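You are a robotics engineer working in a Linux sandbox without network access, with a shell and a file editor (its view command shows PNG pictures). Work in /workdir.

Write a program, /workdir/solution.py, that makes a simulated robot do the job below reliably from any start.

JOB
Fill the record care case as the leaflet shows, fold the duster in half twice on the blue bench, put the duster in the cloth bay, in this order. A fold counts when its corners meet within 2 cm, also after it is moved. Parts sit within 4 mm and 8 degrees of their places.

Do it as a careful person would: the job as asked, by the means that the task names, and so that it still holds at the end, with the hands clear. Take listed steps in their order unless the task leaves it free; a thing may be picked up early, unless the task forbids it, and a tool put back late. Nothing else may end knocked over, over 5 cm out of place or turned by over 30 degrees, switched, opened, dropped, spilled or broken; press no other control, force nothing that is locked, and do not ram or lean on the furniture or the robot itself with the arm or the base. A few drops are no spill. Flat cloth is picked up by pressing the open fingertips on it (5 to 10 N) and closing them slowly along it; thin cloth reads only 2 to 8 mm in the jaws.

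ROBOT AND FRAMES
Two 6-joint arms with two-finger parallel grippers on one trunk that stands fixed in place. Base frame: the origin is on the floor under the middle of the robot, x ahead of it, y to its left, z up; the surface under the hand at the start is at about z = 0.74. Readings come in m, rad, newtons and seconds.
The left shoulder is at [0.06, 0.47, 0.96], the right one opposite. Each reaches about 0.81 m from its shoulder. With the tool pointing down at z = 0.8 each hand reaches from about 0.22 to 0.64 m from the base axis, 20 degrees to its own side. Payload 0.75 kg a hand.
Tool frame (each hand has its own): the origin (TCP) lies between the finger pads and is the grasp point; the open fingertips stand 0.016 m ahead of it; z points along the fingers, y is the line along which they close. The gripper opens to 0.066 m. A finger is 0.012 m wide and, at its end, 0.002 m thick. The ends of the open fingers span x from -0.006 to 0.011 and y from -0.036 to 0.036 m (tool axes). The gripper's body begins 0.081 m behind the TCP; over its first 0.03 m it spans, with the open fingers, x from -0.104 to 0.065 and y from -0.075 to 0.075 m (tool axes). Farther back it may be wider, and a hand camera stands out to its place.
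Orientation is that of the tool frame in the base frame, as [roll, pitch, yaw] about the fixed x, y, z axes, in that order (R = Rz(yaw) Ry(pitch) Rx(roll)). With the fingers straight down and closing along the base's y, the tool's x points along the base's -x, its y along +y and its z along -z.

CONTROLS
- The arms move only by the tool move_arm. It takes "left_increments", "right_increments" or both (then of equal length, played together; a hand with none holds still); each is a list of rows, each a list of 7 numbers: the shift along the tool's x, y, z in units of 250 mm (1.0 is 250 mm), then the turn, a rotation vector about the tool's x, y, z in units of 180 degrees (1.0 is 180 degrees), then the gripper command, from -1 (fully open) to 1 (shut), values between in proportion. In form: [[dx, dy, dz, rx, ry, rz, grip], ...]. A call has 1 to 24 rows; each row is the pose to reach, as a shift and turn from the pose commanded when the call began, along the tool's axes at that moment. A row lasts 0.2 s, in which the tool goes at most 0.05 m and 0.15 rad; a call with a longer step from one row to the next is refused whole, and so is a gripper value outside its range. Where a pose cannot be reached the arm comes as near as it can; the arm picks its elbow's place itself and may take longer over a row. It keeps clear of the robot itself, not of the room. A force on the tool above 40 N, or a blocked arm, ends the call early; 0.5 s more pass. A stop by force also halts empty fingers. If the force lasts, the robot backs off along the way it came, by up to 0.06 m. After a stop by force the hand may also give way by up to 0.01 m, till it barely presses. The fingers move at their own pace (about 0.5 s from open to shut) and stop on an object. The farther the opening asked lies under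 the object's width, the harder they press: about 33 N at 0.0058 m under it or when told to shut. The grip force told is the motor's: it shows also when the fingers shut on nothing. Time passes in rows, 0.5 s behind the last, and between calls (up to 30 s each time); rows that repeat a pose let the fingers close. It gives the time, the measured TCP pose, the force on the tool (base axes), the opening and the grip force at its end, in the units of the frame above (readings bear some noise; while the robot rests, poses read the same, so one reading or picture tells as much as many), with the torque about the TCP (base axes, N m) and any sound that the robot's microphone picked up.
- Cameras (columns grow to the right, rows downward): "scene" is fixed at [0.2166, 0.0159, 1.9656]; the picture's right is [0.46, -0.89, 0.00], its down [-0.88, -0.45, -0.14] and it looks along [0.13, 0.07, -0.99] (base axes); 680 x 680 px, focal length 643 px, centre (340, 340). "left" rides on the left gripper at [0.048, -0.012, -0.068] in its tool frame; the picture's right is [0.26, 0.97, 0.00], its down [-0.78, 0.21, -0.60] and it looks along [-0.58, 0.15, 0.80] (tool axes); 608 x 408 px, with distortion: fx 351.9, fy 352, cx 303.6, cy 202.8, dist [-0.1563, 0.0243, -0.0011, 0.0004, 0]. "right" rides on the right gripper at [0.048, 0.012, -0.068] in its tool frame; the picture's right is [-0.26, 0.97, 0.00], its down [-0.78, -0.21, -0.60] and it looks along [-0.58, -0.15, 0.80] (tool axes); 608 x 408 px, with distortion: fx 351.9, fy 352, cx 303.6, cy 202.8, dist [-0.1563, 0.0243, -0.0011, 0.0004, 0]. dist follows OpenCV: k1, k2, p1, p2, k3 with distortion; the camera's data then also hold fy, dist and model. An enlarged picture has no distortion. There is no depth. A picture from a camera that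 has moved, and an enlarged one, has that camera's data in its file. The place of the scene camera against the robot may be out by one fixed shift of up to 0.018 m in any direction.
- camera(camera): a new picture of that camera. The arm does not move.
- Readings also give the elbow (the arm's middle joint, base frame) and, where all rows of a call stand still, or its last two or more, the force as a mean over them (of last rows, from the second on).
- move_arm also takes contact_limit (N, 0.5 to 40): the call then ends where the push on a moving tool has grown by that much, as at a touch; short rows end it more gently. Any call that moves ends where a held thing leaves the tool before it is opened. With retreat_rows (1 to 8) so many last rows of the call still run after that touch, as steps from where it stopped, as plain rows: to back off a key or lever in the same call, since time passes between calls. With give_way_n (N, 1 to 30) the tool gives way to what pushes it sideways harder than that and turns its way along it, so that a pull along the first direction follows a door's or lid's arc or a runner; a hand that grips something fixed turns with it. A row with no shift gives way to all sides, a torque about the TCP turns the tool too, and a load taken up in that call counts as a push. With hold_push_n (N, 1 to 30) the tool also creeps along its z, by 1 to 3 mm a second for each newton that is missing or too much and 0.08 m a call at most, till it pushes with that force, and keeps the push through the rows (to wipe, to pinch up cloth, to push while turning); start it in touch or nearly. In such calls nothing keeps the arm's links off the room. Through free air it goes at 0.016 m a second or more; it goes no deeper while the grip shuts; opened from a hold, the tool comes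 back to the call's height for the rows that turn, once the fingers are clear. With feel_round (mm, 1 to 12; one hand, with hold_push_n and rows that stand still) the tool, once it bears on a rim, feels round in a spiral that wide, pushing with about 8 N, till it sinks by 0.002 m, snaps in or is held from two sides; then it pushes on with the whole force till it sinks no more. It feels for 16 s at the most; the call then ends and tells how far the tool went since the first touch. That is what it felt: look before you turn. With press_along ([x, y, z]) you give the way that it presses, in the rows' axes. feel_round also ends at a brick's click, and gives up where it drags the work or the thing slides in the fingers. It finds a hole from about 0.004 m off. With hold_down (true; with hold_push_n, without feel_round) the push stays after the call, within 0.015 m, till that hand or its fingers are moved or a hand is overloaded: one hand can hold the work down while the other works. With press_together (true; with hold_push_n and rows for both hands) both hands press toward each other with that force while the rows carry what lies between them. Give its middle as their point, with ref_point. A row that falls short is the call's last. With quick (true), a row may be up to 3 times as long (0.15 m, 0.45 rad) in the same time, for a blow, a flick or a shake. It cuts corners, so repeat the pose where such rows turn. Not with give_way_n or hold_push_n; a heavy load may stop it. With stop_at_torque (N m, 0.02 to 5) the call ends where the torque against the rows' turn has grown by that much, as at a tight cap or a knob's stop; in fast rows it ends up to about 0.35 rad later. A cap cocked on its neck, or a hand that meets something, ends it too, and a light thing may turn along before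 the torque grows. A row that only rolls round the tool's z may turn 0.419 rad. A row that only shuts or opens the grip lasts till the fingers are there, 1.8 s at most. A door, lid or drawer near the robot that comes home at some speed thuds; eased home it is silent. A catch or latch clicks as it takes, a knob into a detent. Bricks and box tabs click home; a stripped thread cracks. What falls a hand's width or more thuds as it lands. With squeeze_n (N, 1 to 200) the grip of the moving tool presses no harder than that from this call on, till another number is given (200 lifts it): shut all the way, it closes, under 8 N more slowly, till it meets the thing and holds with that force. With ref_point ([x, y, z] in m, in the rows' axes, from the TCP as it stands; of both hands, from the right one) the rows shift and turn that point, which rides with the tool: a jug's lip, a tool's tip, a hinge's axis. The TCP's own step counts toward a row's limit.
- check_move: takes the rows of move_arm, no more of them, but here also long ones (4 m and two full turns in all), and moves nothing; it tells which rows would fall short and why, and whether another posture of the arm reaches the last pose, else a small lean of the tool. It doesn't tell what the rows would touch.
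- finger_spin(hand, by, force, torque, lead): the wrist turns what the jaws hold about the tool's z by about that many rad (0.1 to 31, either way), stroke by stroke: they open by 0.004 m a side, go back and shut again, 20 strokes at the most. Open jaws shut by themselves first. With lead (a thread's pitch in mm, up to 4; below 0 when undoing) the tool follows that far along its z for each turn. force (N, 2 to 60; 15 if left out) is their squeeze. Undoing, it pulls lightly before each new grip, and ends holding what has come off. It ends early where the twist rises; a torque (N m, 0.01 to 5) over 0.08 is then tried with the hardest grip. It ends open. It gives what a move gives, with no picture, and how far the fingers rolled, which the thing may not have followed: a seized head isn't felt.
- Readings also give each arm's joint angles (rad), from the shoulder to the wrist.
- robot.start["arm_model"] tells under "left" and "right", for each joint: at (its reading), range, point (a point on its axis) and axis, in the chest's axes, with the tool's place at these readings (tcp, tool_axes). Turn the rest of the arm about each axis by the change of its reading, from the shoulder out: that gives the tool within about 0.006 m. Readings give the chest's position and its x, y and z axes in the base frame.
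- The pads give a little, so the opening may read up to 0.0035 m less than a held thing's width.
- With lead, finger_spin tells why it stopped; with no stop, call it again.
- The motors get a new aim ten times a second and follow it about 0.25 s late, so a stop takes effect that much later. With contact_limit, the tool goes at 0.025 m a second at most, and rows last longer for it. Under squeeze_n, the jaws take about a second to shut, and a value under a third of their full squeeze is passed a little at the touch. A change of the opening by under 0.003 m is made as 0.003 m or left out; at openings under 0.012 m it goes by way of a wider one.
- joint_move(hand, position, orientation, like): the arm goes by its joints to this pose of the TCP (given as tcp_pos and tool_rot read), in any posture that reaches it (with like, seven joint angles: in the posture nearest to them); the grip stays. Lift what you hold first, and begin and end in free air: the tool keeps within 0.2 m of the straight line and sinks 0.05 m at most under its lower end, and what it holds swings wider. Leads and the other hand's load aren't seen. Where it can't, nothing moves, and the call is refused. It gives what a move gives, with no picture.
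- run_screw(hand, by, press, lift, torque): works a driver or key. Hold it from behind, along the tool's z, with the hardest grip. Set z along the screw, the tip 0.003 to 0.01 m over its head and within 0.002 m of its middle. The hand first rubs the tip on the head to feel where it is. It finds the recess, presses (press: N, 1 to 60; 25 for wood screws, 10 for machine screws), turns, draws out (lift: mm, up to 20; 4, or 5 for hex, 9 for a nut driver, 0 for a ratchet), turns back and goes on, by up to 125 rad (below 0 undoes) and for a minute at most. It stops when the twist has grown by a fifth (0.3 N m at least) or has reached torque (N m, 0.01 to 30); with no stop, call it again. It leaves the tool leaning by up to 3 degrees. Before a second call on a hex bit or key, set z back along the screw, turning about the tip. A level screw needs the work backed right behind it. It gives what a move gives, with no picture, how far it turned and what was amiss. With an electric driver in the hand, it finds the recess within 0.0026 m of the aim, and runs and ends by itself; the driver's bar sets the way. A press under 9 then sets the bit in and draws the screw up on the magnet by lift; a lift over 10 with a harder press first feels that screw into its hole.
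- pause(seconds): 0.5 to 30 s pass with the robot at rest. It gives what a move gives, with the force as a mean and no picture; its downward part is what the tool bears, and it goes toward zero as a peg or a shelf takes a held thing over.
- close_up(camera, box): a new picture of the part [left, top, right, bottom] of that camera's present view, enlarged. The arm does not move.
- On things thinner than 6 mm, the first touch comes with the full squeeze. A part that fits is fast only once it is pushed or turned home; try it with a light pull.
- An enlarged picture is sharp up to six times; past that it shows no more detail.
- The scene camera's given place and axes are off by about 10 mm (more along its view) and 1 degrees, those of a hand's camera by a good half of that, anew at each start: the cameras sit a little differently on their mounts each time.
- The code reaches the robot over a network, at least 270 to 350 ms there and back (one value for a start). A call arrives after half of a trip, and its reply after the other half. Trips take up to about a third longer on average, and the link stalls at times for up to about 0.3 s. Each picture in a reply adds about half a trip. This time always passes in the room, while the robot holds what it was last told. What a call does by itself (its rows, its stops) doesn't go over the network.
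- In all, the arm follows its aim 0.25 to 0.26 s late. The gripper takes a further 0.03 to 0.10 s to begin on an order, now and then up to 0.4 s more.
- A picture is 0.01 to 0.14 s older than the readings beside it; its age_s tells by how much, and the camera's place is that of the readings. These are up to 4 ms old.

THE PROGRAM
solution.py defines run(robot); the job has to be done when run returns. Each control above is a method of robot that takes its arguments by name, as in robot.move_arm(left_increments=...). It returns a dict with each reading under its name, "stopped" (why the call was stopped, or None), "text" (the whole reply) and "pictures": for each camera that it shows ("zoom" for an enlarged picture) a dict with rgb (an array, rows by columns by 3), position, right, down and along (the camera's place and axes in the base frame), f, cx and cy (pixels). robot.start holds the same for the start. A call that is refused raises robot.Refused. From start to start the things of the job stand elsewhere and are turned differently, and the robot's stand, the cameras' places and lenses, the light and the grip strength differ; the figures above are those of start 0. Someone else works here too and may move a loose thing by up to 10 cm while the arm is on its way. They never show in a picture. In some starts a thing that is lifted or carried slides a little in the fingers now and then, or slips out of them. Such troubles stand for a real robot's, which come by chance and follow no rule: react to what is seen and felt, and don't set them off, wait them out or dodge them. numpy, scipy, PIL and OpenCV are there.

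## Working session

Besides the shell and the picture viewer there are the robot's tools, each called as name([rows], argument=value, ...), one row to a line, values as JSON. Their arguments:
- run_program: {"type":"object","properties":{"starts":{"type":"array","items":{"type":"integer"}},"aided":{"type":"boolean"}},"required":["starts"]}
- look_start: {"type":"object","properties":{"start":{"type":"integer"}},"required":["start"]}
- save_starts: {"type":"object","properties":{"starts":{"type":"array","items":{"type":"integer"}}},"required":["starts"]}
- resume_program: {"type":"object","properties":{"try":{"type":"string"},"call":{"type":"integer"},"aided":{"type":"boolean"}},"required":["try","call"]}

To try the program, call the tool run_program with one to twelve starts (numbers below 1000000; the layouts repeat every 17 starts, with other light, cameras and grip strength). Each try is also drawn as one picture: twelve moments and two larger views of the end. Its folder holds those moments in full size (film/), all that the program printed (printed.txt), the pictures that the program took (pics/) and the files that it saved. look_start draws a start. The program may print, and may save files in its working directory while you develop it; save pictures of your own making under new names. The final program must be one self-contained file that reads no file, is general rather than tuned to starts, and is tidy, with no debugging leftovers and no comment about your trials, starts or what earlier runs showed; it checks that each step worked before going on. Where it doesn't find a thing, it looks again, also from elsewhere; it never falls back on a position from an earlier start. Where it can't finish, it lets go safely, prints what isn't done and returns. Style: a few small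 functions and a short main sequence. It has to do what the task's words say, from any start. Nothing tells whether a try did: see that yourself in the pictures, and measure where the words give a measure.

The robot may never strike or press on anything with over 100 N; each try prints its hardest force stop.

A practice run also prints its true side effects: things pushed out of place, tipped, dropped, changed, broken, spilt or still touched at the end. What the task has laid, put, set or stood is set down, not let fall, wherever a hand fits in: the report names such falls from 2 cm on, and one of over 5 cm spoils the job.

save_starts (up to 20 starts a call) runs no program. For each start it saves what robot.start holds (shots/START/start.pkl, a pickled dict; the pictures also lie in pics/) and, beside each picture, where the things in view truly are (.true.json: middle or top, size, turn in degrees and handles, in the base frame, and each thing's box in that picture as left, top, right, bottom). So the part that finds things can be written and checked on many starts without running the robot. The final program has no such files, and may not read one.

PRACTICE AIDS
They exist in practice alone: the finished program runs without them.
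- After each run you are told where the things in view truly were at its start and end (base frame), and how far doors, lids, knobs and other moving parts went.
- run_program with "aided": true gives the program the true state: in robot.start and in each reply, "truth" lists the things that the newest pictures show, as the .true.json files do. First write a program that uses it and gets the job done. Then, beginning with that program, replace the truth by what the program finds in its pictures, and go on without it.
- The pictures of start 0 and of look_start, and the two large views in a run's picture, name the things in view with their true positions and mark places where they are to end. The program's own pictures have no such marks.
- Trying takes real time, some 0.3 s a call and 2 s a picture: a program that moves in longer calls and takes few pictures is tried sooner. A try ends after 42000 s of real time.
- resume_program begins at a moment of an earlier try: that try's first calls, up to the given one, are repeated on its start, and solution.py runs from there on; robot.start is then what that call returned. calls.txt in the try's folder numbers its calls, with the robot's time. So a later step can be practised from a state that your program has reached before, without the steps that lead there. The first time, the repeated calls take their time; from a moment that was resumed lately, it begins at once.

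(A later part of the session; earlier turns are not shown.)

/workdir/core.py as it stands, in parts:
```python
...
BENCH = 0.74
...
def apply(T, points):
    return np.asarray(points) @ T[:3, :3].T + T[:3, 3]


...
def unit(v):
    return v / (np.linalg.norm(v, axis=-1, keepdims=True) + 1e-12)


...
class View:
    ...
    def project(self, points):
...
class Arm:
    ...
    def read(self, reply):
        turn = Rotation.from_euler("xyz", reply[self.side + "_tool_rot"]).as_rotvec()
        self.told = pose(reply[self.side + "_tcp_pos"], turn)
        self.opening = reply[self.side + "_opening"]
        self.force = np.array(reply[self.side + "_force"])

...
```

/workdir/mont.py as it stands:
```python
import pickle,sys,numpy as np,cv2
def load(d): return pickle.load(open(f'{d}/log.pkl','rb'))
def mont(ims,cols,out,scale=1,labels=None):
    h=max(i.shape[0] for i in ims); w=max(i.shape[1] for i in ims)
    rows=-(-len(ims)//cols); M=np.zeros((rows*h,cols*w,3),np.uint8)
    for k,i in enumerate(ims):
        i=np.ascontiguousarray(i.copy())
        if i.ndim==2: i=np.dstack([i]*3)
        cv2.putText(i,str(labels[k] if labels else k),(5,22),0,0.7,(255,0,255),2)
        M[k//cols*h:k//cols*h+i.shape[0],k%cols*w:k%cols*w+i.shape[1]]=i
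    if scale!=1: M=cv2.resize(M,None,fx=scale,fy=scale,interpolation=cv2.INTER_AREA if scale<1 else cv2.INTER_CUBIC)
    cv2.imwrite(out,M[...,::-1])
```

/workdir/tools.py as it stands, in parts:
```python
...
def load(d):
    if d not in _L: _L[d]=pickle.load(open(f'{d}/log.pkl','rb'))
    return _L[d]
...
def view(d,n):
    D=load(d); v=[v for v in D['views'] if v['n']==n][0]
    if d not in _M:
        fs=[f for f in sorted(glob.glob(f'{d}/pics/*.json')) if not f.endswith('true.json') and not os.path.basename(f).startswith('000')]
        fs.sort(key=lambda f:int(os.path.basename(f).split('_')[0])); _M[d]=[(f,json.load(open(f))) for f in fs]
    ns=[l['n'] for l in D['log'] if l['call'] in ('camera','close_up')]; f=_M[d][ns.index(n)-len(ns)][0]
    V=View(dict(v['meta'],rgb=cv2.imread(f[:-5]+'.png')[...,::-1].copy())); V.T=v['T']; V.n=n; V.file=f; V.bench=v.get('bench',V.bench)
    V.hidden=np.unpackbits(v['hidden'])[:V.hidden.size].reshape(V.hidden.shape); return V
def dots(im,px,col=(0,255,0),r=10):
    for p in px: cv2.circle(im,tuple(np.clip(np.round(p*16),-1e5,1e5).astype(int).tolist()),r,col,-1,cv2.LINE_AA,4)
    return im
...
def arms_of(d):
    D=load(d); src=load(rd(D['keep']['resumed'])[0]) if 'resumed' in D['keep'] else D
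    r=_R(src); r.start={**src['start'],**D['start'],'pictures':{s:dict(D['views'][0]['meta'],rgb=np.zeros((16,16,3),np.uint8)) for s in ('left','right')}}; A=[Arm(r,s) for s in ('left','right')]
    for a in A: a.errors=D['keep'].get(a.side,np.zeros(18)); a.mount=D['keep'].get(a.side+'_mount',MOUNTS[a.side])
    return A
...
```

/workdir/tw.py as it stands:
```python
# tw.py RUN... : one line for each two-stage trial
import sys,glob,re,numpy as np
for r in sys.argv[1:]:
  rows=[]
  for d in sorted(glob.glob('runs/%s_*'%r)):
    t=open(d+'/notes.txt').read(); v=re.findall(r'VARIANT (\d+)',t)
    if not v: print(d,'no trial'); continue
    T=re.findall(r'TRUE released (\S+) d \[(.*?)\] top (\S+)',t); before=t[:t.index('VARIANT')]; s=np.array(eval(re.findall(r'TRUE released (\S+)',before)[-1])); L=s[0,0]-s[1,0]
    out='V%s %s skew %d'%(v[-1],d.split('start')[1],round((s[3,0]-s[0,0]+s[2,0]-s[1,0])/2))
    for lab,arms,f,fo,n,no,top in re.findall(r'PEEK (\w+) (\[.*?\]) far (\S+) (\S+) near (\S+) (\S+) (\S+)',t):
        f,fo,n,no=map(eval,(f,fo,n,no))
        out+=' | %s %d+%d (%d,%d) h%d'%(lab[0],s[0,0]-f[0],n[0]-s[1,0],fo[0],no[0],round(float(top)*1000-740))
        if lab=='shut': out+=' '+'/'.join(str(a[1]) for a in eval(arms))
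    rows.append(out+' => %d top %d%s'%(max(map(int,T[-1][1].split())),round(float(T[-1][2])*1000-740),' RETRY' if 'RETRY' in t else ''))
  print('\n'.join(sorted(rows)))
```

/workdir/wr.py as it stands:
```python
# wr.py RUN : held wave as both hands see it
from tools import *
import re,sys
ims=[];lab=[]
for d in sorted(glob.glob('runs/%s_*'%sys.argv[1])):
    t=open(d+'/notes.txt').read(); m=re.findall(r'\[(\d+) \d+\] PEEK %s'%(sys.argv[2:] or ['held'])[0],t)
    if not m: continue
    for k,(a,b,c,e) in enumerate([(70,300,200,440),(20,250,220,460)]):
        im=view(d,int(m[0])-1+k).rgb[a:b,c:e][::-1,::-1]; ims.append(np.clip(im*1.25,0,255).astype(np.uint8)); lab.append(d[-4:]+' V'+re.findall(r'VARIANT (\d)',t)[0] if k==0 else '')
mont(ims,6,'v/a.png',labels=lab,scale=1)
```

run_program(starts=[1758,1803,172,1806,1808,1809,1810,1820,1821,1823,1825,1827], aided=true)

```text
start 1758: the program ran to its end; ended at 400 s after 170 calls; force stops 0; side effects: none; picture: runs/162_start1758/film.png
truly, at the start (base frame, m): wash bottle middle [0.683, -0.301, 0.788], turned -70.0 degrees; stylus fluid bottle middle [0.623, -0.301, 0.771], turned -59.0 degrees; stylus brush middle [0.65, -0.492, 0.761], turned -99.0 degrees; record weight middle [0.635, -0.212, 0.762], turned -78.0 degrees; single adapter middle [0.541, -0.311, 0.754], turned -95.0 degrees; bubble level middle [0.613, -0.451, 0.753], turned -89.0 degrees; record brush middle [0.543, -0.22, 0.755], turned -88.0 degrees; spare stylus pod middle [0.684, -0.413, 0.756], turned -61.0 degrees; duster middle [0.47, 0.071, 0.742], its own corners [[0.301, 0.19, 0.741], [0.341, -0.085, 0.741], [0.637, -0.054, 0.741], [0.594, 0.238, 0.741]], 98% lying open; blue bench top [0.625, -0.1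, 0.74], turned -90.0 degrees; cloth bay top [0.4, -0.271, 0.746], turned -90.0 degrees; record care case middle [0.4, -0.355, 0.755], turned -90.0 degrees
truly, at the end (base frame, m): wash bottle middle [0.683, -0.301, 0.788], turned -70.0 degrees; stylus fluid bottle middle [0.623, -0.301, 0.771], turned -59.0 degrees; stylus brush middle [0.65, -0.492, 0.761], turned -99.0 degrees; record weight middle [0.635, -0.212, 0.762], turned -78.0 degrees; single adapter middle [0.541, -0.311, 0.754], turned -95.0 degrees; bubble level middle [0.613, -0.451, 0.753], turned -89.0 degrees; record brush middle [0.543, -0.22, 0.755], turned -88.0 degrees; spare stylus pod middle [0.684, -0.413, 0.756], turned -61.0 degrees; duster middle [0.351, 0.138, 0.742], its own corners [[0.284, 0.209, 0.741], [0.283, 0.212, 0.744], [0.282, 0.213, 0.743], [0.283, 0.209, 0.742]], 27% lying open; blue bench top [0.625, -0.1, 0.74], turned -90.0 degrees; cloth bay top [0.4, -0.271, 0.746], turned -90.0 degrees; record care case middle [0.4, -0.355, 0.755], turned -90.0 degrees

start 1803: the program ran to its end; ended at 391 s after 172 calls; force stops 0; side effects: none; picture: runs/162_start1803/film.png
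truly, at the start (base frame, m): wash bottle middle [0.651, -0.145, 0.788], turned -109.0 degrees; stylus fluid bottle middle [0.596, -0.24, 0.771], turned -86.0 degrees; stylus brush middle [0.539, -0.373, 0.761], turned -102.0 degrees; record weight middle [0.619, -0.073, 0.762], turned -94.0 degrees; single adapter middle [0.542, -0.129, 0.754], turned -108.0 degrees; bubble level middle [0.643, -0.209, 0.753], turned -93.0 degrees; record brush middle [0.581, 0.018, 0.755], turned -45.0 degrees; spare stylus pod middle [0.547, -0.258, 0.756], turned -78.0 degrees; duster middle [0.47, 0.271, 0.742], its own corners [[0.301, 0.39, 0.741], [0.341, 0.115, 0.741], [0.637, 0.146, 0.741], [0.594, 0.438, 0.741]], 98% lying open; blue bench top [0.625, 0.1, 0.74], turned -90.0 degrees; cloth bay top [0.4, -0.071, 0.746], turned -90.0 degrees; record care case middle [0.4, -0.155, 0.755], turned -90.0 degrees
truly, at the end (base frame, m): wash bottle middle [0.651, -0.145, 0.788], turned -109.0 degrees; stylus fluid bottle middle [0.596, -0.24, 0.771], turned -86.0 degrees; stylus brush middle [0.539, -0.373, 0.761], turned -102.0 degrees; record weight middle [0.619, -0.073, 0.762], turned -94.0 degrees; single adapter middle [0.542, -0.129, 0.754], turned -108.0 degrees; bubble level middle [0.643, -0.209, 0.753], turned -93.0 degrees; record brush middle [0.581, 0.018, 0.755], turned -45.0 degrees; spare stylus pod middle [0.547, -0.258, 0.756], turned -78.0 degrees; duster middle [0.332, 0.117, 0.747], its own corners [[0.273, 0.223, 0.741], [0.274, 0.224, 0.741], [0.224, 0.015, 0.723], [0.371, 0.114, 0.741]], 36% lying open; blue bench top [0.625, 0.1, 0.74], turned -90.0 degrees; cloth bay top [0.4, -0.071, 0.746], turned -90.0 degrees

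start 172: the program ran to its end; ended at 400 s after 176 calls; force stops 0; side effects: none; picture: runs/162_start172/film.png
truly, at the start (base frame, m): wash bottle middle [0.595, -0.103, 0.788], turned -98.0 degrees; stylus fluid bottle middle [0.651, -0.128, 0.771], turned -69.0 degrees; stylus brush middle [0.581, -0.349, 0.761], turned -61.0 degrees; record weight middle [0.64, -0.028, 0.762], turned -97.0 degrees; single adapter middle [0.561, -0.18, 0.754], turned -74.0 degrees; bubble level middle [0.638, -0.187, 0.753], turned -108.0 degrees; record brush middle [0.568, 0.007, 0.755], turned -88.0 degrees; spare stylus pod middle [0.586, -0.261, 0.756], turned -70.0 degrees; duster middle [0.47, 0.271, 0.742], its own corners [[0.301, 0.39, 0.741], [0.341, 0.115, 0.741], [0.637, 0.146, 0.741], [0.594, 0.438, 0.741]], 98% lying open; blue bench top [0.625, 0.1, 0.74], turned -90.0 degrees; cloth bay top [0.4, -0.071, 0.746], turned -90.0 degrees; record care case middle [0.4, -0.155, 0.755], turned -90.0 degrees
truly, at the end (base frame, m): wash bottle middle [0.595, -0.103, 0.788], turned -98.0 degrees; stylus fluid bottle middle [0.651, -0.128, 0.771], turned -69.0 degrees; stylus brush middle [0.581, -0.349, 0.761], turned -61.0 degrees; record weight middle [0.64, -0.028, 0.762], turned -97.0 degrees; single adapter middle [0.561, -0.18, 0.754], turned -74.0 degrees; bubble level middle [0.638, -0.187, 0.753], turned -108.0 degrees; record brush middle [0.568, 0.007, 0.755], turned -88.0 degrees; spare stylus pod middle [0.586, -0.261, 0.756], turned -70.0 degrees; duster middle [0.341, 0.146, 0.743], its own corners [[0.276, 0.217, 0.741], [0.27, 0.218, 0.743], [0.269, 0.22, 0.741], [0.269, 0.213, 0.741]], 26% lying open; blue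 bench top [0.625, 0.1, 0.74], turned -90.0 degrees; cloth bay top [0.4, -0.071, 0.746], turned -90.0 degrees

start 1806: the program ran to its end; ended at 407 s after 179 calls; force stops 0; side effects: none; picture: runs/162_start1806/film.png
truly, at the start (base frame, m): wash bottle middle [0.652, -0.155, 0.788], turned -71.0 degrees; stylus fluid bottle middle [0.706, -0.163, 0.771], turned -68.0 degrees; stylus brush middle [0.587, -0.321, 0.761], turned -76.0 degrees; record weight middle [0.635, -0.062, 0.762], turned -55.0 degrees; single adapter middle [0.554, -0.172, 0.754], turned -95.0 degrees; bubble level middle [0.549, -0.273, 0.753], turned -105.0 degrees; record brush middle [0.542, -0.004, 0.755], turned -98.0 degrees; spare stylus pod middle [0.63, -0.255, 0.756], turned -56.0 degrees; duster middle [0.47, 0.271, 0.742], its own corners [[0.301, 0.39, 0.741], [0.341, 0.115, 0.741], [0.637, 0.146, 0.741], [0.594, 0.438, 0.741]], 98% lying open; blue bench top [0.625, 0.1, 0.74], turned -90.0 degrees; cloth bay top [0.4, -0.071, 0.746], turned -90.0 degrees; record care case middle [0.4, -0.155, 0.755], turned -90.0 degrees
truly, at the end (base frame, m): wash bottle middle [0.652, -0.155, 0.788], turned -71.0 degrees; stylus fluid bottle middle [0.706, -0.163, 0.771], turned -68.0 degrees; stylus brush middle [0.587, -0.321, 0.761], turned -76.0 degrees; record weight middle [0.635, -0.062, 0.762], turned -55.0 degrees; single adapter middle [0.554, -0.172, 0.754], turned -95.0 degrees; bubble level middle [0.549, -0.273, 0.753], turned -105.0 degrees; record brush middle [0.542, -0.004, 0.755], turned -98.0 degrees; spare stylus pod middle [0.63, -0.255, 0.756], turned -56.0 degrees; duster middle [0.328, 0.136, 0.743], its own corners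 [[0.267, 0.224, 0.741], [0.267, 0.214, 0.742], [0.218, 0.14, 0.734], [0.221, 0.131, 0.728]], 32% lying open; blue bench top [0.625, 0.1, 0.74], turned -90.0 degrees; cloth bay top [0.4, -0.071, 0.746], turned -90.0 degrees

start 1808: the program ran to its end; ended at 418 s after 179 calls; force stops 0; side effects: none; picture: runs/162_start1808/film.png
truly, at the start (base frame, m): wash bottle middle [0.654, -0.119, 0.788], turned -104.0 degrees; stylus fluid bottle middle [0.691, -0.204, 0.771], turned -108.0 degrees; stylus brush middle [0.551, -0.305, 0.761], turned -102.0 degrees; record weight middle [0.633, -0.049, 0.762], turned -87.0 degrees; single adapter middle [0.566, -0.147, 0.754], turned -69.0 degrees; bubble level middle [0.608, -0.239, 0.753], turned -111.0 degrees; record brush middle [0.545, -0.042, 0.755], turned -100.0 degrees; spare stylus pod middle [0.548, -0.225, 0.756], turned -54.0 degrees; duster middle [0.47, 0.271, 0.742], its own corners [[0.301, 0.39, 0.741], [0.341, 0.115, 0.741], [0.637, 0.146, 0.741], [0.594, 0.438, 0.741]], 98% lying open; blue bench top [0.625, 0.1, 0.74], turned -90.0 degrees; cloth bay top [0.4, -0.071, 0.746], turned -90.0 degrees; record care case middle [0.4, -0.155, 0.755], turned -90.0 degrees
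truly, at the end (base frame, m): wash bottle middle [0.654, -0.119, 0.788], turned -104.0 degrees; stylus fluid bottle middle [0.691, -0.204, 0.771], turned -108.0 degrees; stylus brush middle [0.551, -0.305, 0.761], turned -102.0 degrees; record weight middle [0.633, -0.049, 0.762], turned -87.0 degrees; single adapter middle [0.566, -0.147, 0.754], turned -69.0 degrees; bubble level middle [0.608, -0.239, 0.753], turned -111.0 degrees; record brush middle [0.545, -0.042, 0.755], turned -100.0 degrees; spare stylus pod middle [0.548, -0.225, 0.756], turned -54.0 degrees; duster middle [0.344, 0.154, 0.742], its own corners [[0.28, 0.23, 0.741], [0.27, 0.219, 0.743], [0.269, 0.222, 0.742], [0.272, 0.222, 0.741]], 27% lying open; blue bench top [0.625, 0.1, 0.74], turned -90.0 degrees; cloth bay top [0.4, -0.071, 0.746], turned -90.0 degrees

start 1809: the program ran to its end; ended at 390 s after 172 calls; force stops 0; side effects: none; picture: runs/162_start1809/film.png
truly, at the start (base frame, m): wash bottle middle [0.683, -0.301, 0.788], turned -70.0 degrees; stylus fluid bottle middle [0.623, -0.301, 0.771], turned -59.0 degrees; stylus brush middle [0.65, -0.492, 0.761], turned -99.0 degrees; record weight middle [0.635, -0.212, 0.762], turned -78.0 degrees; single adapter middle [0.541, -0.311, 0.754], turned -95.0 degrees; bubble level middle [0.613, -0.451, 0.753], turned -89.0 degrees; record brush middle [0.543, -0.22, 0.755], turned -88.0 degrees; spare stylus pod middle [0.684, -0.413, 0.756], turned -61.0 degrees; duster middle [0.47, 0.071, 0.742], its own corners [[0.301, 0.19, 0.741], [0.341, -0.085, 0.741], [0.637, -0.054, 0.741], [0.594, 0.238, 0.741]], 98% lying open; blue bench top [0.625, -0.1, 0.74], turned -90.0 degrees; cloth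 bay top [0.4, -0.271, 0.746], turned -90.0 degrees; record care case middle [0.4, -0.355, 0.755], turned -90.0 degrees
truly, at the end (base frame, m): wash bottle middle [0.683, -0.301, 0.788], turned -70.0 degrees; stylus fluid bottle middle [0.623, -0.301, 0.771], turned -59.0 degrees; stylus brush middle [0.65, -0.492, 0.761], turned -99.0 degrees; record weight middle [0.635, -0.212, 0.762], turned -78.0 degrees; single adapter middle [0.541, -0.311, 0.754], turned -95.0 degrees; bubble level middle [0.613, -0.451, 0.753], turned -89.0 degrees; record brush middle [0.543, -0.22, 0.755], turned -88.0 degrees; spare stylus pod middle [0.684, -0.413, 0.756], turned -61.0 degrees; duster middle [0.345, 0.135, 0.743], its own corners [[0.277, 0.204, 0.741], [0.272, 0.204, 0.744], [0.272, 0.208, 0.743], [0.277, 0.204, 0.742]], 27% lying open; blue bench top [0.625, -0.1, 0.74], turned -90.0 degrees; cloth bay top [0.4, -0.271, 0.746], turned -90.0 degrees; record care case middle [0.4, -0.355, 0.755], turned -90.0 degrees

start 1810: the program ran to its end; ended at 397 s after 174 calls; force stops 0; side effects: none; picture: runs/162_start1810/film.png
truly, at the start (base frame, m): wash bottle middle [0.616, -0.141, 0.788], turned -70.0 degrees; stylus fluid bottle middle [0.6, -0.244, 0.771], turned -57.0 degrees; stylus brush middle [0.507, -0.371, 0.761], turned -93.0 degrees; record weight middle [0.55, -0.088, 0.762], turned -85.0 degrees; single adapter middle [0.551, -0.167, 0.754], turned -82.0 degrees; bubble level middle [0.548, -0.248, 0.753], turned -85.0 degrees; record brush middle [0.567, 0.009, 0.755], turned -91.0 degrees; spare stylus pod middle [0.62, -0.322, 0.756], turned -108.0 degrees; duster middle [0.47, 0.271, 0.742], its own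 corners [[0.301, 0.39, 0.741], [0.341, 0.115, 0.741], [0.637, 0.146, 0.741], [0.594, 0.439, 0.741]], 98% lying open; blue bench top [0.625, 0.1, 0.74], turned -90.0 degrees; cloth bay top [0.4, -0.071, 0.746], turned -90.0 degrees; record care case middle [0.4, -0.155, 0.755], turned -90.0 degrees; leaflet middle [0.765, -0.087, 0.873], turned -93.0 degrees
truly, at the end (base frame, m): wash bottle middle [0.616, -0.141, 0.788], turned -70.0 degrees; stylus fluid bottle middle [0.6, -0.244, 0.771], turned -57.0 degrees; stylus brush middle [0.507, -0.371, 0.761], turned -93.0 degrees; record weight middle [0.55, -0.088, 0.762], turned -85.0 degrees; single adapter middle [0.551, -0.167, 0.754], turned -82.0 degrees; bubble level middle [0.548, -0.248, 0.753], turned -85.0 degrees; record brush middle [0.567, 0.009, 0.755], turned -91.0 degrees; spare stylus pod middle [0.62, -0.322, 0.756], turned -108.0 degrees; duster middle [0.336, 0.155, 0.742], its own corners [[0.267, 0.227, 0.741], [0.264, 0.224, 0.744], [0.265, 0.226, 0.742], [0.266, 0.226, 0.741]], 27% lying open; blue bench top [0.625, 0.1, 0.74], turned -90.0 degrees; cloth bay top [0.4, -0.071, 0.746], turned -90.0 degrees

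start 1820: the program ran to its end; ended at 391 s after 182 calls; force stops 0; side effects: none; picture: runs/162_start1820/film.png
truly, at the start (base frame, m): wash bottle middle [0.651, -0.145, 0.788], turned -109.0 degrees; stylus fluid bottle middle [0.596, -0.24, 0.771], turned -86.0 degrees; stylus brush middle [0.539, -0.373, 0.761], turned -102.0 degrees; record weight middle [0.619, -0.073, 0.762], turned -94.0 degrees; single adapter middle [0.542, -0.129, 0.754], turned -108.0 degrees; bubble level middle [0.643, -0.209, 0.753], turned -93.0 degrees; record brush middle [0.581, 0.018, 0.755], turned -45.0 degrees; spare stylus pod middle [0.547, -0.258, 0.756], turned -78.0 degrees; duster middle [0.47, 0.271, 0.742], its own corners [[0.301, 0.39, 0.741], [0.341, 0.115, 0.741], [0.637, 0.146, 0.741], [0.594, 0.438, 0.741]], 98% lying open; blue bench top [0.625, 0.1, 0.74], turned -90.0 degrees; cloth bay top [0.4, -0.071, 0.746], turned -90.0 degrees; record care case middle [0.4, -0.155, 0.755], turned -90.0 degrees
truly, at the end (base frame, m): wash bottle middle [0.651, -0.145, 0.788], turned -109.0 degrees; stylus fluid bottle middle [0.596, -0.24, 0.771], turned -86.0 degrees; stylus brush middle [0.539, -0.373, 0.761], turned -102.0 degrees; record weight middle [0.619, -0.073, 0.762], turned -94.0 degrees; single adapter middle [0.542, -0.129, 0.754], turned -108.0 degrees; bubble level middle [0.643, -0.209, 0.753], turned -93.0 degrees; record brush middle [0.581, 0.018, 0.755], turned -45.0 degrees; spare stylus pod middle [0.547, -0.258, 0.756], turned -78.0 degrees; duster middle [0.331, 0.116, 0.747], its own corners [[0.272, 0.218, 0.741], [0.273, 0.214, 0.742], [0.218, 0.004, 0.715], [0.349, 0.123, 0.74]], 34% lying open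; blue bench top [0.625, 0.1, 0.74], turned -90.0 degrees; cloth bay top [0.4, -0.071, 0.746], turned -90.0 degrees

start 1821: the program ran to its end; ended at 387 s after 171 calls; force stops 0; side effects: none; picture: runs/162_start1821/film.png
truly, at the start (base frame, m): wash bottle middle [0.595, -0.103, 0.788], turned -98.0 degrees; stylus fluid bottle middle [0.651, -0.128, 0.771], turned -69.0 degrees; stylus brush middle [0.581, -0.349, 0.761], turned -61.0 degrees; record weight middle [0.64, -0.028, 0.762], turned -97.0 degrees; single adapter middle [0.561, -0.18, 0.754], turned -74.0 degrees; bubble level middle [0.638, -0.187, 0.753], turned -108.0 degrees; record brush middle [0.568, 0.007, 0.755], turned -88.0 degrees; spare stylus pod middle [0.586, -0.261, 0.756], turned -70.0 degrees; duster middle [0.47, 0.271, 0.742], its own corners [[0.301, 0.39, 0.741], [0.341, 0.115, 0.741], [0.637, 0.146, 0.741], [0.594, 0.438, 0.741]], 98% lying open; blue bench top [0.625, 0.1, 0.74], turned -90.0 degrees; cloth bay top [0.4, -0.071, 0.746], turned -90.0 degrees; record care case middle [0.4, -0.155, 0.755], turned -90.0 degrees
truly, at the end (base frame, m): wash bottle middle [0.595, -0.103, 0.788], turned -98.0 degrees; stylus fluid bottle middle [0.651, -0.128, 0.771], turned -69.0 degrees; stylus brush middle [0.581, -0.349, 0.761], turned -61.0 degrees; record weight middle [0.64, -0.028, 0.762], turned -97.0 degrees; single adapter middle [0.561, -0.18, 0.754], turned -74.0 degrees; bubble level middle [0.638, -0.187, 0.753], turned -108.0 degrees; record brush middle [0.568, 0.007, 0.755], turned -88.0 degrees; spare stylus pod middle [0.586, -0.261, 0.756], turned -70.0 degrees; duster middle [0.341, 0.156, 0.742], its own corners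 [[0.271, 0.227, 0.741], [0.269, 0.223, 0.744], [0.269, 0.225, 0.742], [0.27, 0.226, 0.741]], 26% lying open; blue bench top [0.625, 0.1, 0.74], turned -90.0 degrees; cloth bay top [0.4, -0.071, 0.746], turned -90.0 degrees

start 1823: the program ran to its end; ended at 413 s after 178 calls; force stops 0; side effects: none; picture: runs/162_start1823/film.png
truly, at the start (base frame, m): wash bottle middle [0.652, -0.155, 0.788], turned -71.0 degrees; stylus fluid bottle middle [0.706, -0.163, 0.771], turned -68.0 degrees; stylus brush middle [0.587, -0.321, 0.761], turned -76.0 degrees; record weight middle [0.635, -0.062, 0.762], turned -55.0 degrees; single adapter middle [0.554, -0.172, 0.754], turned -95.0 degrees; bubble level middle [0.549, -0.273, 0.753], turned -105.0 degrees; record brush middle [0.542, -0.004, 0.755], turned -98.0 degrees; spare stylus pod middle [0.63, -0.255, 0.756], turned -56.0 degrees; duster middle [0.47, 0.271, 0.742], its own corners [[0.301, 0.39, 0.741], [0.341, 0.115, 0.741], [0.637, 0.146, 0.741], [0.594, 0.438, 0.741]], 98% lying open; blue bench top [0.625, 0.1, 0.74], turned -90.0 degrees; cloth bay top [0.4, -0.071, 0.746], turned -90.0 degrees; record care case middle [0.4, -0.155, 0.755], turned -90.0 degrees
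truly, at the end (base frame, m): wash bottle middle [0.652, -0.155, 0.788], turned -71.0 degrees; stylus fluid bottle middle [0.706, -0.163, 0.771], turned -68.0 degrees; stylus brush middle [0.587, -0.321, 0.761], turned -76.0 degrees; record weight middle [0.635, -0.062, 0.762], turned -55.0 degrees; single adapter middle [0.554, -0.172, 0.754], turned -95.0 degrees; bubble level middle [0.549, -0.273, 0.753], turned -105.0 degrees; record brush middle [0.542, -0.004, 0.755], turned -98.0 degrees; spare stylus pod middle [0.63, -0.255, 0.756], turned -56.0 degrees; duster middle [0.34, 0.153, 0.742], its own corners [[0.269, 0.224, 0.741], [0.266, 0.218, 0.744], [0.267, 0.221, 0.742], [0.268, 0.223, 0.741]], 26% lying open; blue bench top [0.625, 0.1, 0.74], turned -90.0 degrees; cloth bay top [0.4, -0.071, 0.746], turned -90.0 degrees

start 1825: the program ran to its end; ended at 412 s after 175 calls; force stops 0; side effects: none; picture: runs/162_start1825/film.png
truly, at the start (base frame, m): wash bottle middle [0.654, -0.119, 0.788], turned -104.0 degrees; stylus fluid bottle middle [0.691, -0.203, 0.771], turned -108.0 degrees; stylus brush middle [0.551, -0.305, 0.761], turned -102.0 degrees; record weight middle [0.633, -0.048, 0.762], turned -87.0 degrees; single adapter middle [0.566, -0.146, 0.754], turned -69.0 degrees; bubble level middle [0.608, -0.239, 0.753], turned -111.0 degrees; record brush middle [0.546, -0.042, 0.755], turned -100.0 degrees; spare stylus pod middle [0.548, -0.225, 0.756], turned -54.0 degrees; duster middle [0.47, 0.271, 0.742], its own corners [[0.301, 0.39, 0.741], [0.341, 0.115, 0.741], [0.637, 0.146, 0.741], [0.594, 0.439, 0.741]], 98% lying open; blue bench top [0.625, 0.1, 0.74], turned -90.0 degrees; cloth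 bay top [0.4, -0.071, 0.746], turned -90.0 degrees; record care case middle [0.4, -0.155, 0.755], turned -90.0 degrees
truly, at the end (base frame, m): wash bottle middle [0.654, -0.119, 0.788], turned -104.0 degrees; stylus fluid bottle middle [0.691, -0.203, 0.771], turned -108.0 degrees; stylus brush middle [0.551, -0.305, 0.761], turned -102.0 degrees; record weight middle [0.633, -0.048, 0.762], turned -87.0 degrees; single adapter middle [0.566, -0.146, 0.754], turned -69.0 degrees; bubble level middle [0.608, -0.239, 0.753], turned -111.0 degrees; record brush middle [0.546, -0.042, 0.755], turned -100.0 degrees; spare stylus pod middle [0.548, -0.225, 0.756], turned -54.0 degrees; duster middle [0.342, 0.153, 0.742], its own corners [[0.272, 0.224, 0.741], [0.267, 0.217, 0.744], [0.268, 0.22, 0.742], [0.269, 0.221, 0.741]], 27% lying open; blue bench top [0.625, 0.1, 0.74], turned -90.0 degrees; cloth bay top [0.4, -0.071, 0.746], turned -90.0 degrees

start 1827: the program ran to its end; ended at 379 s after 173 calls; force stops 0; side effects: none; picture: runs/162_start1827/film.png
truly, at the start (base frame, m): wash bottle middle [0.616, -0.142, 0.788], turned -70.0 degrees; stylus fluid bottle middle [0.6, -0.244, 0.771], turned -57.0 degrees; stylus brush middle [0.507, -0.371, 0.761], turned -93.0 degrees; record weight middle [0.55, -0.088, 0.762], turned -85.0 degrees; single adapter middle [0.551, -0.167, 0.754], turned -82.0 degrees; bubble level middle [0.548, -0.248, 0.753], turned -85.0 degrees; record brush middle [0.567, 0.009, 0.755], turned -91.0 degrees; spare stylus pod middle [0.62, -0.322, 0.756], turned -108.0 degrees; duster middle [0.47, 0.271, 0.742], its own corners [[0.301, 0.39, 0.741], [0.341, 0.115, 0.741], [0.637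, 0.146, 0.741], [0.594, 0.438, 0.741]], 98% lying open; blue bench top [0.625, 0.1, 0.74], turned -90.0 degrees; cloth bay top [0.4, -0.071, 0.746], turned -90.0 degrees; record care case middle [0.4, -0.155, 0.755], turned -90.0 degrees
truly, at the end (base frame, m): wash bottle middle [0.616, -0.142, 0.788], turned -70.0 degrees; stylus fluid bottle middle [0.6, -0.244, 0.771], turned -57.0 degrees; stylus brush middle [0.507, -0.371, 0.761], turned -93.0 degrees; record weight middle [0.55, -0.088, 0.762], turned -85.0 degrees; single adapter middle [0.551, -0.167, 0.754], turned -82.0 degrees; bubble level middle [0.548, -0.248, 0.753], turned -85.0 degrees; record brush middle [0.567, 0.009, 0.755], turned -91.0 degrees; spare stylus pod middle [0.62, -0.322, 0.756], turned -108.0 degrees; duster middle [0.344, 0.151, 0.742], its own corners [[0.272, 0.215, 0.741], [0.269, 0.22, 0.743], [0.268, 0.221, 0.741], [0.268, 0.212, 0.741]], 26% lying open; blue bench top [0.625, 0.1, 0.74], turned -90.0 degrees; cloth bay top [0.4, -0.071, 0.746], turned -90.0 degrees
```

```bash
cd /workdir; python3 tw.py 162; python3 wr.py 162; grep -h "outer" runs/162_*/notes.txt | cut -d' ' -f4 | tr '\n' ' '
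```

```text
V0 1758 skew -3 | h 9+9 (-2,-3) h18 | w 9+8 (-2,-3) h19 | s 18+18 (0,-4) h24 2.3/3.0 => 5 top 14
V0 1806 skew 0 | h 8+12 (2,-1) h18 | w 8+11 (2,-1) h19 | s 15+23 (5,-9) h27 2.0/1.7 => 105 top 26
V0 1808 skew -2 | h 9+7 (-1,-2) h16 | w 9+8 (-1,-2) h19 | s 14+19 (0,-2) h26 4.3/2.9 => 15 top 15
V0 1809 skew 0 | h 10+9 (1,0) h16 | w 10+9 (1,0) h21 | s 19+19 (1,-2) h23 1.7/3.1 => 7 top 18
V0 1820 skew 2 | h 9+12 (3,1) h15 | w 9+12 (3,0) h19 | s 14+23 (4,-2) h23 3.1/1.6 => 222 top 32
V0 1823 skew -1 | h 8+9 (0,-1) h16 | w 9+9 (0,-1) h19 | s 19+16 (0,-1) h23 4.2/3.5 => 7 top 12
V1 172 skew 0 | h 8+10 (0,-2) h16 | w 9+10 (0,-2) h20 | s 17+21 (0,-4) h25 2.1/3.1 => 8 top 17
V1 1803 skew 0 | h 6+11 (0,-1) h17 | w 6+11 (0,-2) h19 | s 16+24 (2,-4) h24 1.8/1.8 => 216 top 24
V1 1810 skew 0 | h 6+9 (0,-1) h17 | w 8+9 (0,-2) h21 | s 15+17 (0,-2) h25 3.2/3.5 => 5 top 12
V1 1821 skew 0 | h 10+9 (2,0) h15 | w 9+8 (2,0) h19 | s 18+16 (2,-1) h24 4.0/4.6 => 5 top 11
V1 1825 skew 0 | h 11+13 (2,-4) h18 | w 10+12 (3,-4) h19 | s 15+20 (2,-1) h24 4.1/2.9 => 9 top 13
V1 1827 skew -2 | h 8+9 (-1,-2) h18 | w 9+9 (0,-2) h20 | s 17+20 (2,-3) h27 2.4/3.4 => 9 top 16
0.005 0.0 0.005 0.0 0.0 0.0 0.005 0.0 0.005 0.0 0.005 0.005 
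```

View /workdir/v/a.png

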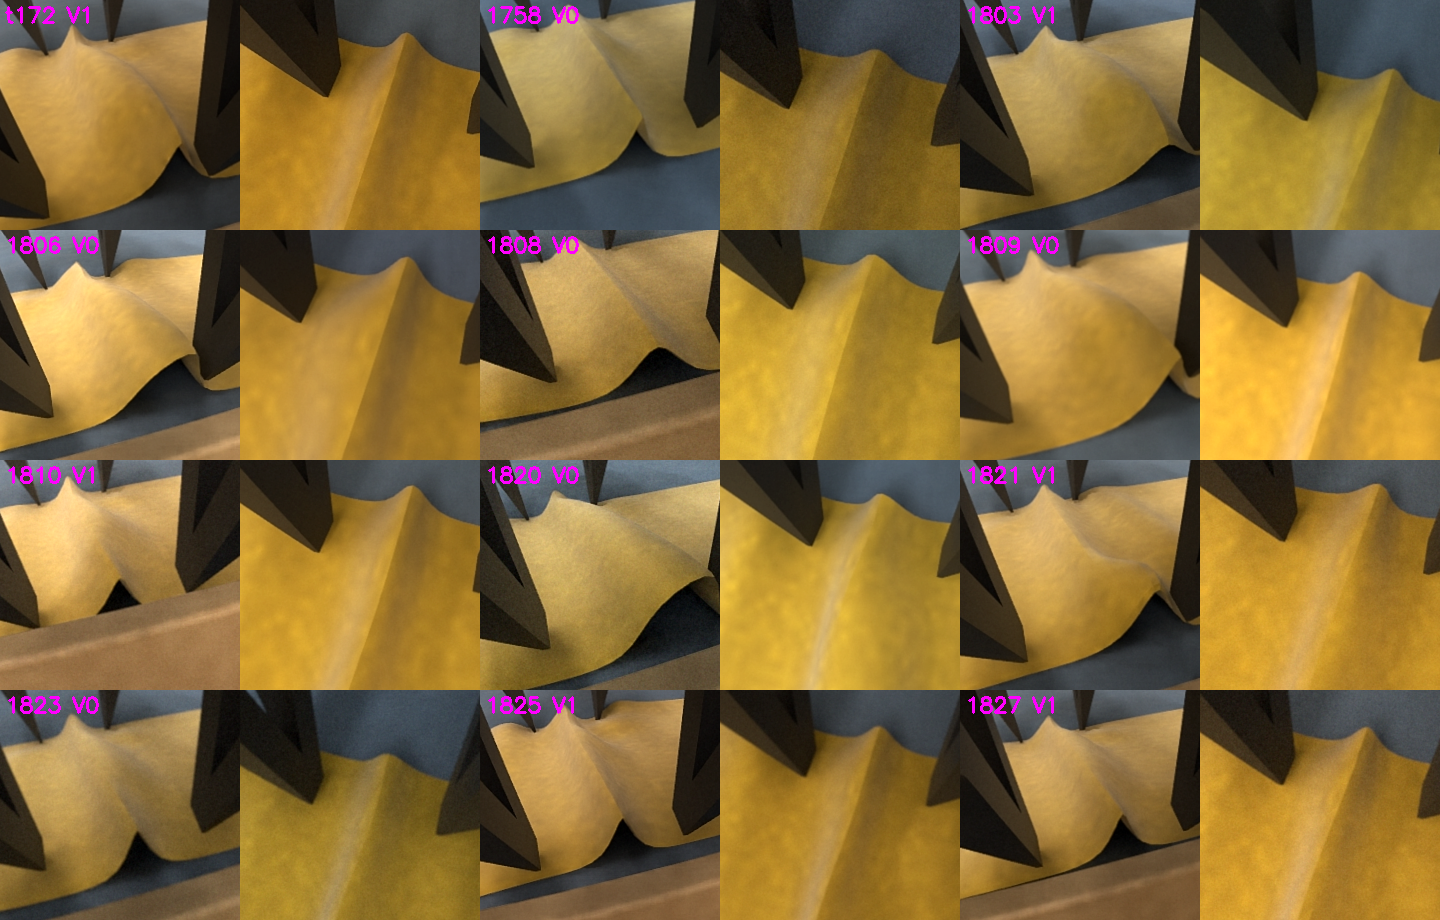

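```bash
cd /workdir; cat tools.py | head -60; sed -n 1,80p tr.py | cut -c1-200
```

```text
import pickle,glob,json,cv2,numpy as np,os
from mont import mont
from core import *
np.set_printoptions(precision=4,suppress=True,linewidth=200)
def rd(pat): return sorted(glob.glob(f'/workdir/runs/{pat}*'))
_L={}
def load(d):
    if d not in _L: _L[d]=pickle.load(open(f'{d}/log.pkl','rb'))
    return _L[d]
_M={}
def view(d,n):
    D=load(d); v=[v for v in D['views'] if v['n']==n][0]
    if d not in _M:
        fs=[f for f in sorted(glob.glob(f'{d}/pics/*.json')) if not f.endswith('true.json') and not os.path.basename(f).startswith('000')]
        fs.sort(key=lambda f:int(os.path.basename(f).split('_')[0])); _M[d]=[(f,json.load(open(f))) for f in fs]
    ns=[l['n'] for l in D['log'] if l['call'] in ('camera','close_up')]; f=_M[d][ns.index(n)-len(ns)][0]
    V=View(dict(v['meta'],rgb=cv2.imread(f[:-5]+'.png')[...,::-1].copy())); V.T=v['T']; V.n=n; V.file=f; V.bench=v.get('bench',V.bench)
    V.hidden=np.unpackbits(v['hidden'])[:V.hidden.size].reshape(V.hidden.shape); return V
def dots(im,px,col=(0,255,0),r=10):
    for p in px: cv2.circle(im,tuple(np.clip(np.round(p*16),-1e5,1e5).astype(int).tolist()),r,col,-1,cv2.LINE_AA,4)
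    return im
def overlay(v,edges,T,im=None,col=(0,255,0),r=10):
    im=np.ascontiguousarray(v.rgb.copy()) if im is None else im
    cs,_=cv2.findContours(v.hidden,0,1); cv2.drawContours(im,cs,-1,(255,0,0),1)
    return dots(im,edge_pixels(v,edges,T)[1],col,r)
class _R:
    def __init__(s,D): s.start=D['start']
def arms_of(d):
    D=load(d); src=load(rd(D['keep']['resumed'])[0]) if 'resumed' in D['keep'] else D
    r=_R(src); r.start={**src['start'],**D['start'],'pictures':{s:dict(D['views'][0]['meta'],rgb=np.zeros((16,16,3),np.uint8)) for s in ('left','right')}}; A=[Arm(r,s) for s in ('left','right')]
    for a in A: a.errors=D['keep'].get(a.side,np.zeros(18)); a.mount=D['keep'].get(a.side+'_mount',MOUNTS[a.side])
    return A
def skeleton(a,q):
    """told-frame points with radii"""
    T=a.shoulder@forward(q); up=a.shoulder@pose(turn=(0,0,q[0]))@pose(turn=(0,q[1]+CRANK,0))@pose((0,0,UPPER)); wr=apply(T,(0,0,-HAND))
    link=np.vstack([np.linspace(up[:3,3],wr,12),np.linspace(wr,apply(T,(0,0,-0.11)),5)])
    box=np.vstack([grid(np.linspace(-0.105,-0.04,4),np.linspace(-0.04,0.04,4),(-0.085,-0.13)),grid(np.linspace(-0.03,0.034,3),np.linspace(-0.075,0.075,7),(-0.065,-0.1)),grid([0.067],(-0.025,0.025),(-0.066,-0.1))])
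    return np.vstack([link,apply(T,box)]),np.r_[np.full(len(link),0.035),np.zeros(len(box))]
def apart(L,qL,R,qR):
    (a,ra),(b,rb)=skeleton(L,qL),skeleton(R,qR); return (np.linalg.norm(a[:,None]-b,axis=-1)-ra[:,None]-rb).min()

def scene_at(d,n):
    """the scene as surveyed from the last zoom up to call n"""
    D=load(d); S=Scene.__new__(Scene); S.case=D['keep']['case']; S.places={}; S.failed=[]; S.whole=view(d,D['views'][0]['n'])
    if 'places' in D['keep']:
        k=max(k for k in D['keep']['places'] if k<=n); S.case,pl=D['keep']['places'][k]; S.places={p:pl[p.name] for p in PARTS if p.name in pl}; V=view(d,k)
    else:
        V=view(d,[v['n'] for v in D['views'] if v['n']<=n and v['meta']['f']>700][-1]); S.leaflet=None; S.find_leaflet(V); S.find_parts(V,PARTS)
    S.find_leaflet(V); S.find_bare(V); return S,V

MOUNTS = {"left": pose((0.0476, -0.0125, -0.0677), (-0.5435, -0.4178, 1.2642)),
          "right": pose((0.0475, 0.0125, -0.0668), (-0.4484, -0.5820, 1.7592))}

# tracing wrappers
def short(p): return ''.join(w[0] for w in p.name.split())
def mm(v): return (np.asarray(v)*1000).round(1)
def wrap(name,after=None,before=None,owner=None):
    f=getattr(owner,name) if owner else globals()[name]
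    def g(*a,**k):
        if before: before(*a,**k)
        r=f(*a,**k)
        if after: after(r,*a,**k)
        return r
    if owner: setattr(owner,name,g)
    else: globals()[name]=g
FITS=KEEP.setdefault('fits',[]); LAST={}
def terr(a,p,T):
    if not a.robot.last.get('truth'): return ''
    t=[t for t in a.robot.last['truth'] if t['name']==p.name]
    if not t: return 'nt'
    if 'W' not in LAST: LAST['W']=KEEP['case']@inv(flat(0.4,-0.355 if thing(a.robot,'blue bench')['top'][1]<0 else -0.155,BENCH))
    c=apply(LAST['W'],t[0]['centre']); e=apply(T,p.middle)-c; y=yaw_tool(a); KEEP.setdefault('truth',[]).append((CLOCK[1],p.name,c,t[0],a.T)); return 'TRUE-ERR',mm(apply(flat(0,0,0,-y),e)).tolist()
def yaw_tool(a): u=np.cross(a.T[:3,1],(0,0,1)); return np.arctan2(u[1],u[0])
def tiltof(T): return np.degrees(np.arccos(np.clip(abs(T[2,2]),0,1))).round(1)
wrap('plan_move',lambda r,S,arms,p: note('PLAN',short(r.part),r.put.__name__,r.grasp.arm.side,'cost %.2f'%r.cost,'tilt',tiltof(r.grasp.T),'at',mm(S.places[r.part][:2,3]),'to',mm(r.goal[:3,3]),'q',np.d
def _fp(r,v,p,T,*a,**k):
    LAST['m']=max(r[1],LAST.get('m',0)) if LAST.get('n')==v.n else r[1]; LAST['n']=v.n
wrap('fit_part',_fp)
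wrap('see_part',lambda r,S,a,p,g: (FITS.append((LAST['n'],p.name,r)),note(' see_part',mm((r-g)[:3,3]),'m %.2f'%LAST['m'],*terr(a,p,r))))
wrap('see_held',lambda r,v,a,p,h: (FITS.append((v.n,p.name,a.T@r)),note(' held',mm((a.T@r-a.T@h)[:3,3]),'tilt',tiltof(a.T@r),'m %.2f'%LAST['m'],'open',a.opening,*terr(a,p,a.T@r),'prior',*terr(a,p,a.T@
wrap('fit_case',lambda r,*a,**k: LAST.update(share=r[1]))
wrap('see_case',lambda r,S,v,g,pl: (FITS.append((v.n,'case',r)),note(' case',mm(apply(r,(0,-0.1,0))-apply(g,(0,-0.1,0))),'tilt',tiltof(r),'share %.2f'%LAST['share'])))
wrap('move',lambda r,a,*g,**k: note('  move',mm((a.T-g[-1])[:3,3]),'z',mm(a.T[2,3]-BENCH),'F',a.force),owner=Arm)
wrap('stay',lambda r,a,g,**k: note('  jaws',mm(g[-1]),mm(a.opening)),owner=Arm)
def _sv(r,S,arms,lost=None):
    KEEP.setdefault('places',{})[[v.n for v in VIEWS if v.meta['f']>700][-1]]=(S.case,{p.name:T for p,T in S.places.items()})
    note('SURVEY',[(short(p),mm((inv(S.pocket(p))@S.places[p])[:2,3]).tolist()) for p in PARTS if support(S.case,S.places[p][:3,3])>BENCH],'case',mm(S.case[:2,3]),np.degrees(heading(S.case)).round(1))
wrap('survey',_sv)

wrap('withdraw',before=lambda S,arms,m,h: note('RETRY',short(m.part),repr(sys.exc_info()[1])[:110],'open',m.grasp.arm.opening,[f.name for f in traceback.extract_tb(sys.exc_info()[2])][1:4] if sys.exc_
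wrap('lower',lambda r,a,s,g,*k,**kw: note('  lower',mm(r),'z',mm(a.T[2,3]-BENCH),'F',a.force),owner=Arm)
wrap('sink',lambda r,*a: note('SINK',r))
def _ss(r,view,part,home):
    s=fit_part(view,part.sunk(),home,0.001,0.02,rise=0.0005); ps=[fit_part(view,part.sunk(),raised(home,z),0.002,0.1,rise=0.002) for z in (0.004,0.008,DEPTH)]; p=max(ps,key=lambda f:f[1])
    FITS.append((view.n,part.name,r)); KEEP.setdefault('seated',[]).append((view.n,part.name,home))
    note('SEATED',short(part),r is home,'m %.2f'%s[1],mm((s[0]-home)[:3,3]),'perch %.2f'%p[1],mm((p[0]-home)[:3,3]),tiltof(p[0]))
wrap('see_seated',_ss)
def axis(T): return (np.degrees(np.arccos(T[2,2])).round().item(),np.degrees(bearing(T[:3,2])).round().item())
wrap('inspect',lambda r,S,arms,p,w: (FITS.append((LAST['n'],p.name,S.places[p])),note('INSPECT',short(p),mm(apply(S.places[p],p.middle)),axis(S.places[p]),'m %.2f'%LAST['m'],'was',mm(apply(LAST['was']
def _gr(S,robot,arms):
    KEEP['case']=S.case; note('case',S.case[:3,3],heading(S.case))
    for a in arms: KEEP[a.side]=a.errors; KEEP[a.side+'_bench']=a.bench; KEEP[a.side+'_mount']=a.mount
wrap('get_ready',_gr)
```

```bash
cd /workdir && cat > t72.py <<'EOF'
# held wave: true middle line of the strip (green), left fingertips by the left arm's model (red), in the right camera
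from tools import *
import re,sys
ims=[];lab=[]
for d in sorted(glob.glob('/workdir/runs/%s_*'%sys.argv[1])):
    t=open(d+'/notes.txt').read(); m=re.findall(r'\[(\d+) \d+\] PEEK held',t)
    if not m: continue
    n=int(m[0]); D=load(d); L,R=arms_of(d); C=D['keep']['corners']; c=C[max(k for k in C if k<n)]
    v=view(d,n-1); l=[x for x in D['log'] if x['n']<n and 'left_tcp_pos' in x['r']][-1]['r']; L.read(l); R.read(l)
    mid=c.mean(0); u=unit(c[0]+c[3]-c[1]-c[2]); w=np.cross(u,(0,0,1)); mid[2]=BENCH+0.002
    im=np.ascontiguousarray(np.clip(v.rgb*1.25,0,255).astype(np.uint8))
    dots(im,v.project(mid+np.outer(np.linspace(0,0.15,9),w)),(0,255,0),16)
    tp=lambda a:apply(a.T,np.array([(0.011,s*a.opening/2,0.016) for s in(-1,1)]))
    dots(im,v.project(np.vstack([tp(L),tp(R)])),(255,0,0),16)
    print(d[-4:],'finger centre - true middle: R %.1f L %.1f'%tuple(1000*(tp(a).mean(0)-mid)@u for a in (R,L)),'R inset %.1f'%(150-1000*(tp(R).mean(0)-mid)@w),'skew deg %.1f'%np.degrees(np.arcsin(unit(np.diff(tp(R),axis=0)[0])@w)))
    ims.append(cv2.resize(im[70:300,200:440][::-1,::-1],None,fx=1.5,fy=1.5,interpolation=cv2.INTER_CUBIC)); lab.append(d[-4:])
mont(ims,4,'v/a.png',labels=lab,scale=1)
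EOF
python3 t72.py 162
```

```text
t172 finger centre - true middle: R 1.4 L 2.5 R inset 3.8 skew deg -1.0
1758 finger centre - true middle: R -2.6 L -0.5 R inset 13.0 skew deg -0.6
1803 finger centre - true middle: R -1.4 L 2.7 R inset 7.2 skew deg -3.3
1806 finger centre - true middle: R -0.2 L 2.6 R inset 9.7 skew deg -2.8
1808 finger centre - true middle: R -0.8 L 1.3 R inset 11.4 skew deg -1.8
1809 finger centre - true middle: R -0.6 L 1.2 R inset 14.3 skew deg -2.6
1810 finger centre - true middle: R 0.8 L 2.9 R inset 6.1 skew deg -2.4
1820 finger centre - true middle: R 1.0 L 1.5 R inset 10.2 skew deg -4.6
1821 finger centre - true middle: R -0.8 L -0.7 R inset 5.5 skew deg -1.6
1823 finger centre - true middle: R -3.8 L -1.4 R inset 12.1 skew deg -3.0
1825 finger centre - true middle: R -2.1 L -0.2 R inset 5.0 skew deg -0.7
1827 finger centre - true middle: R -1.6 L 1.0 R inset 6.6 skew deg -2.6
```

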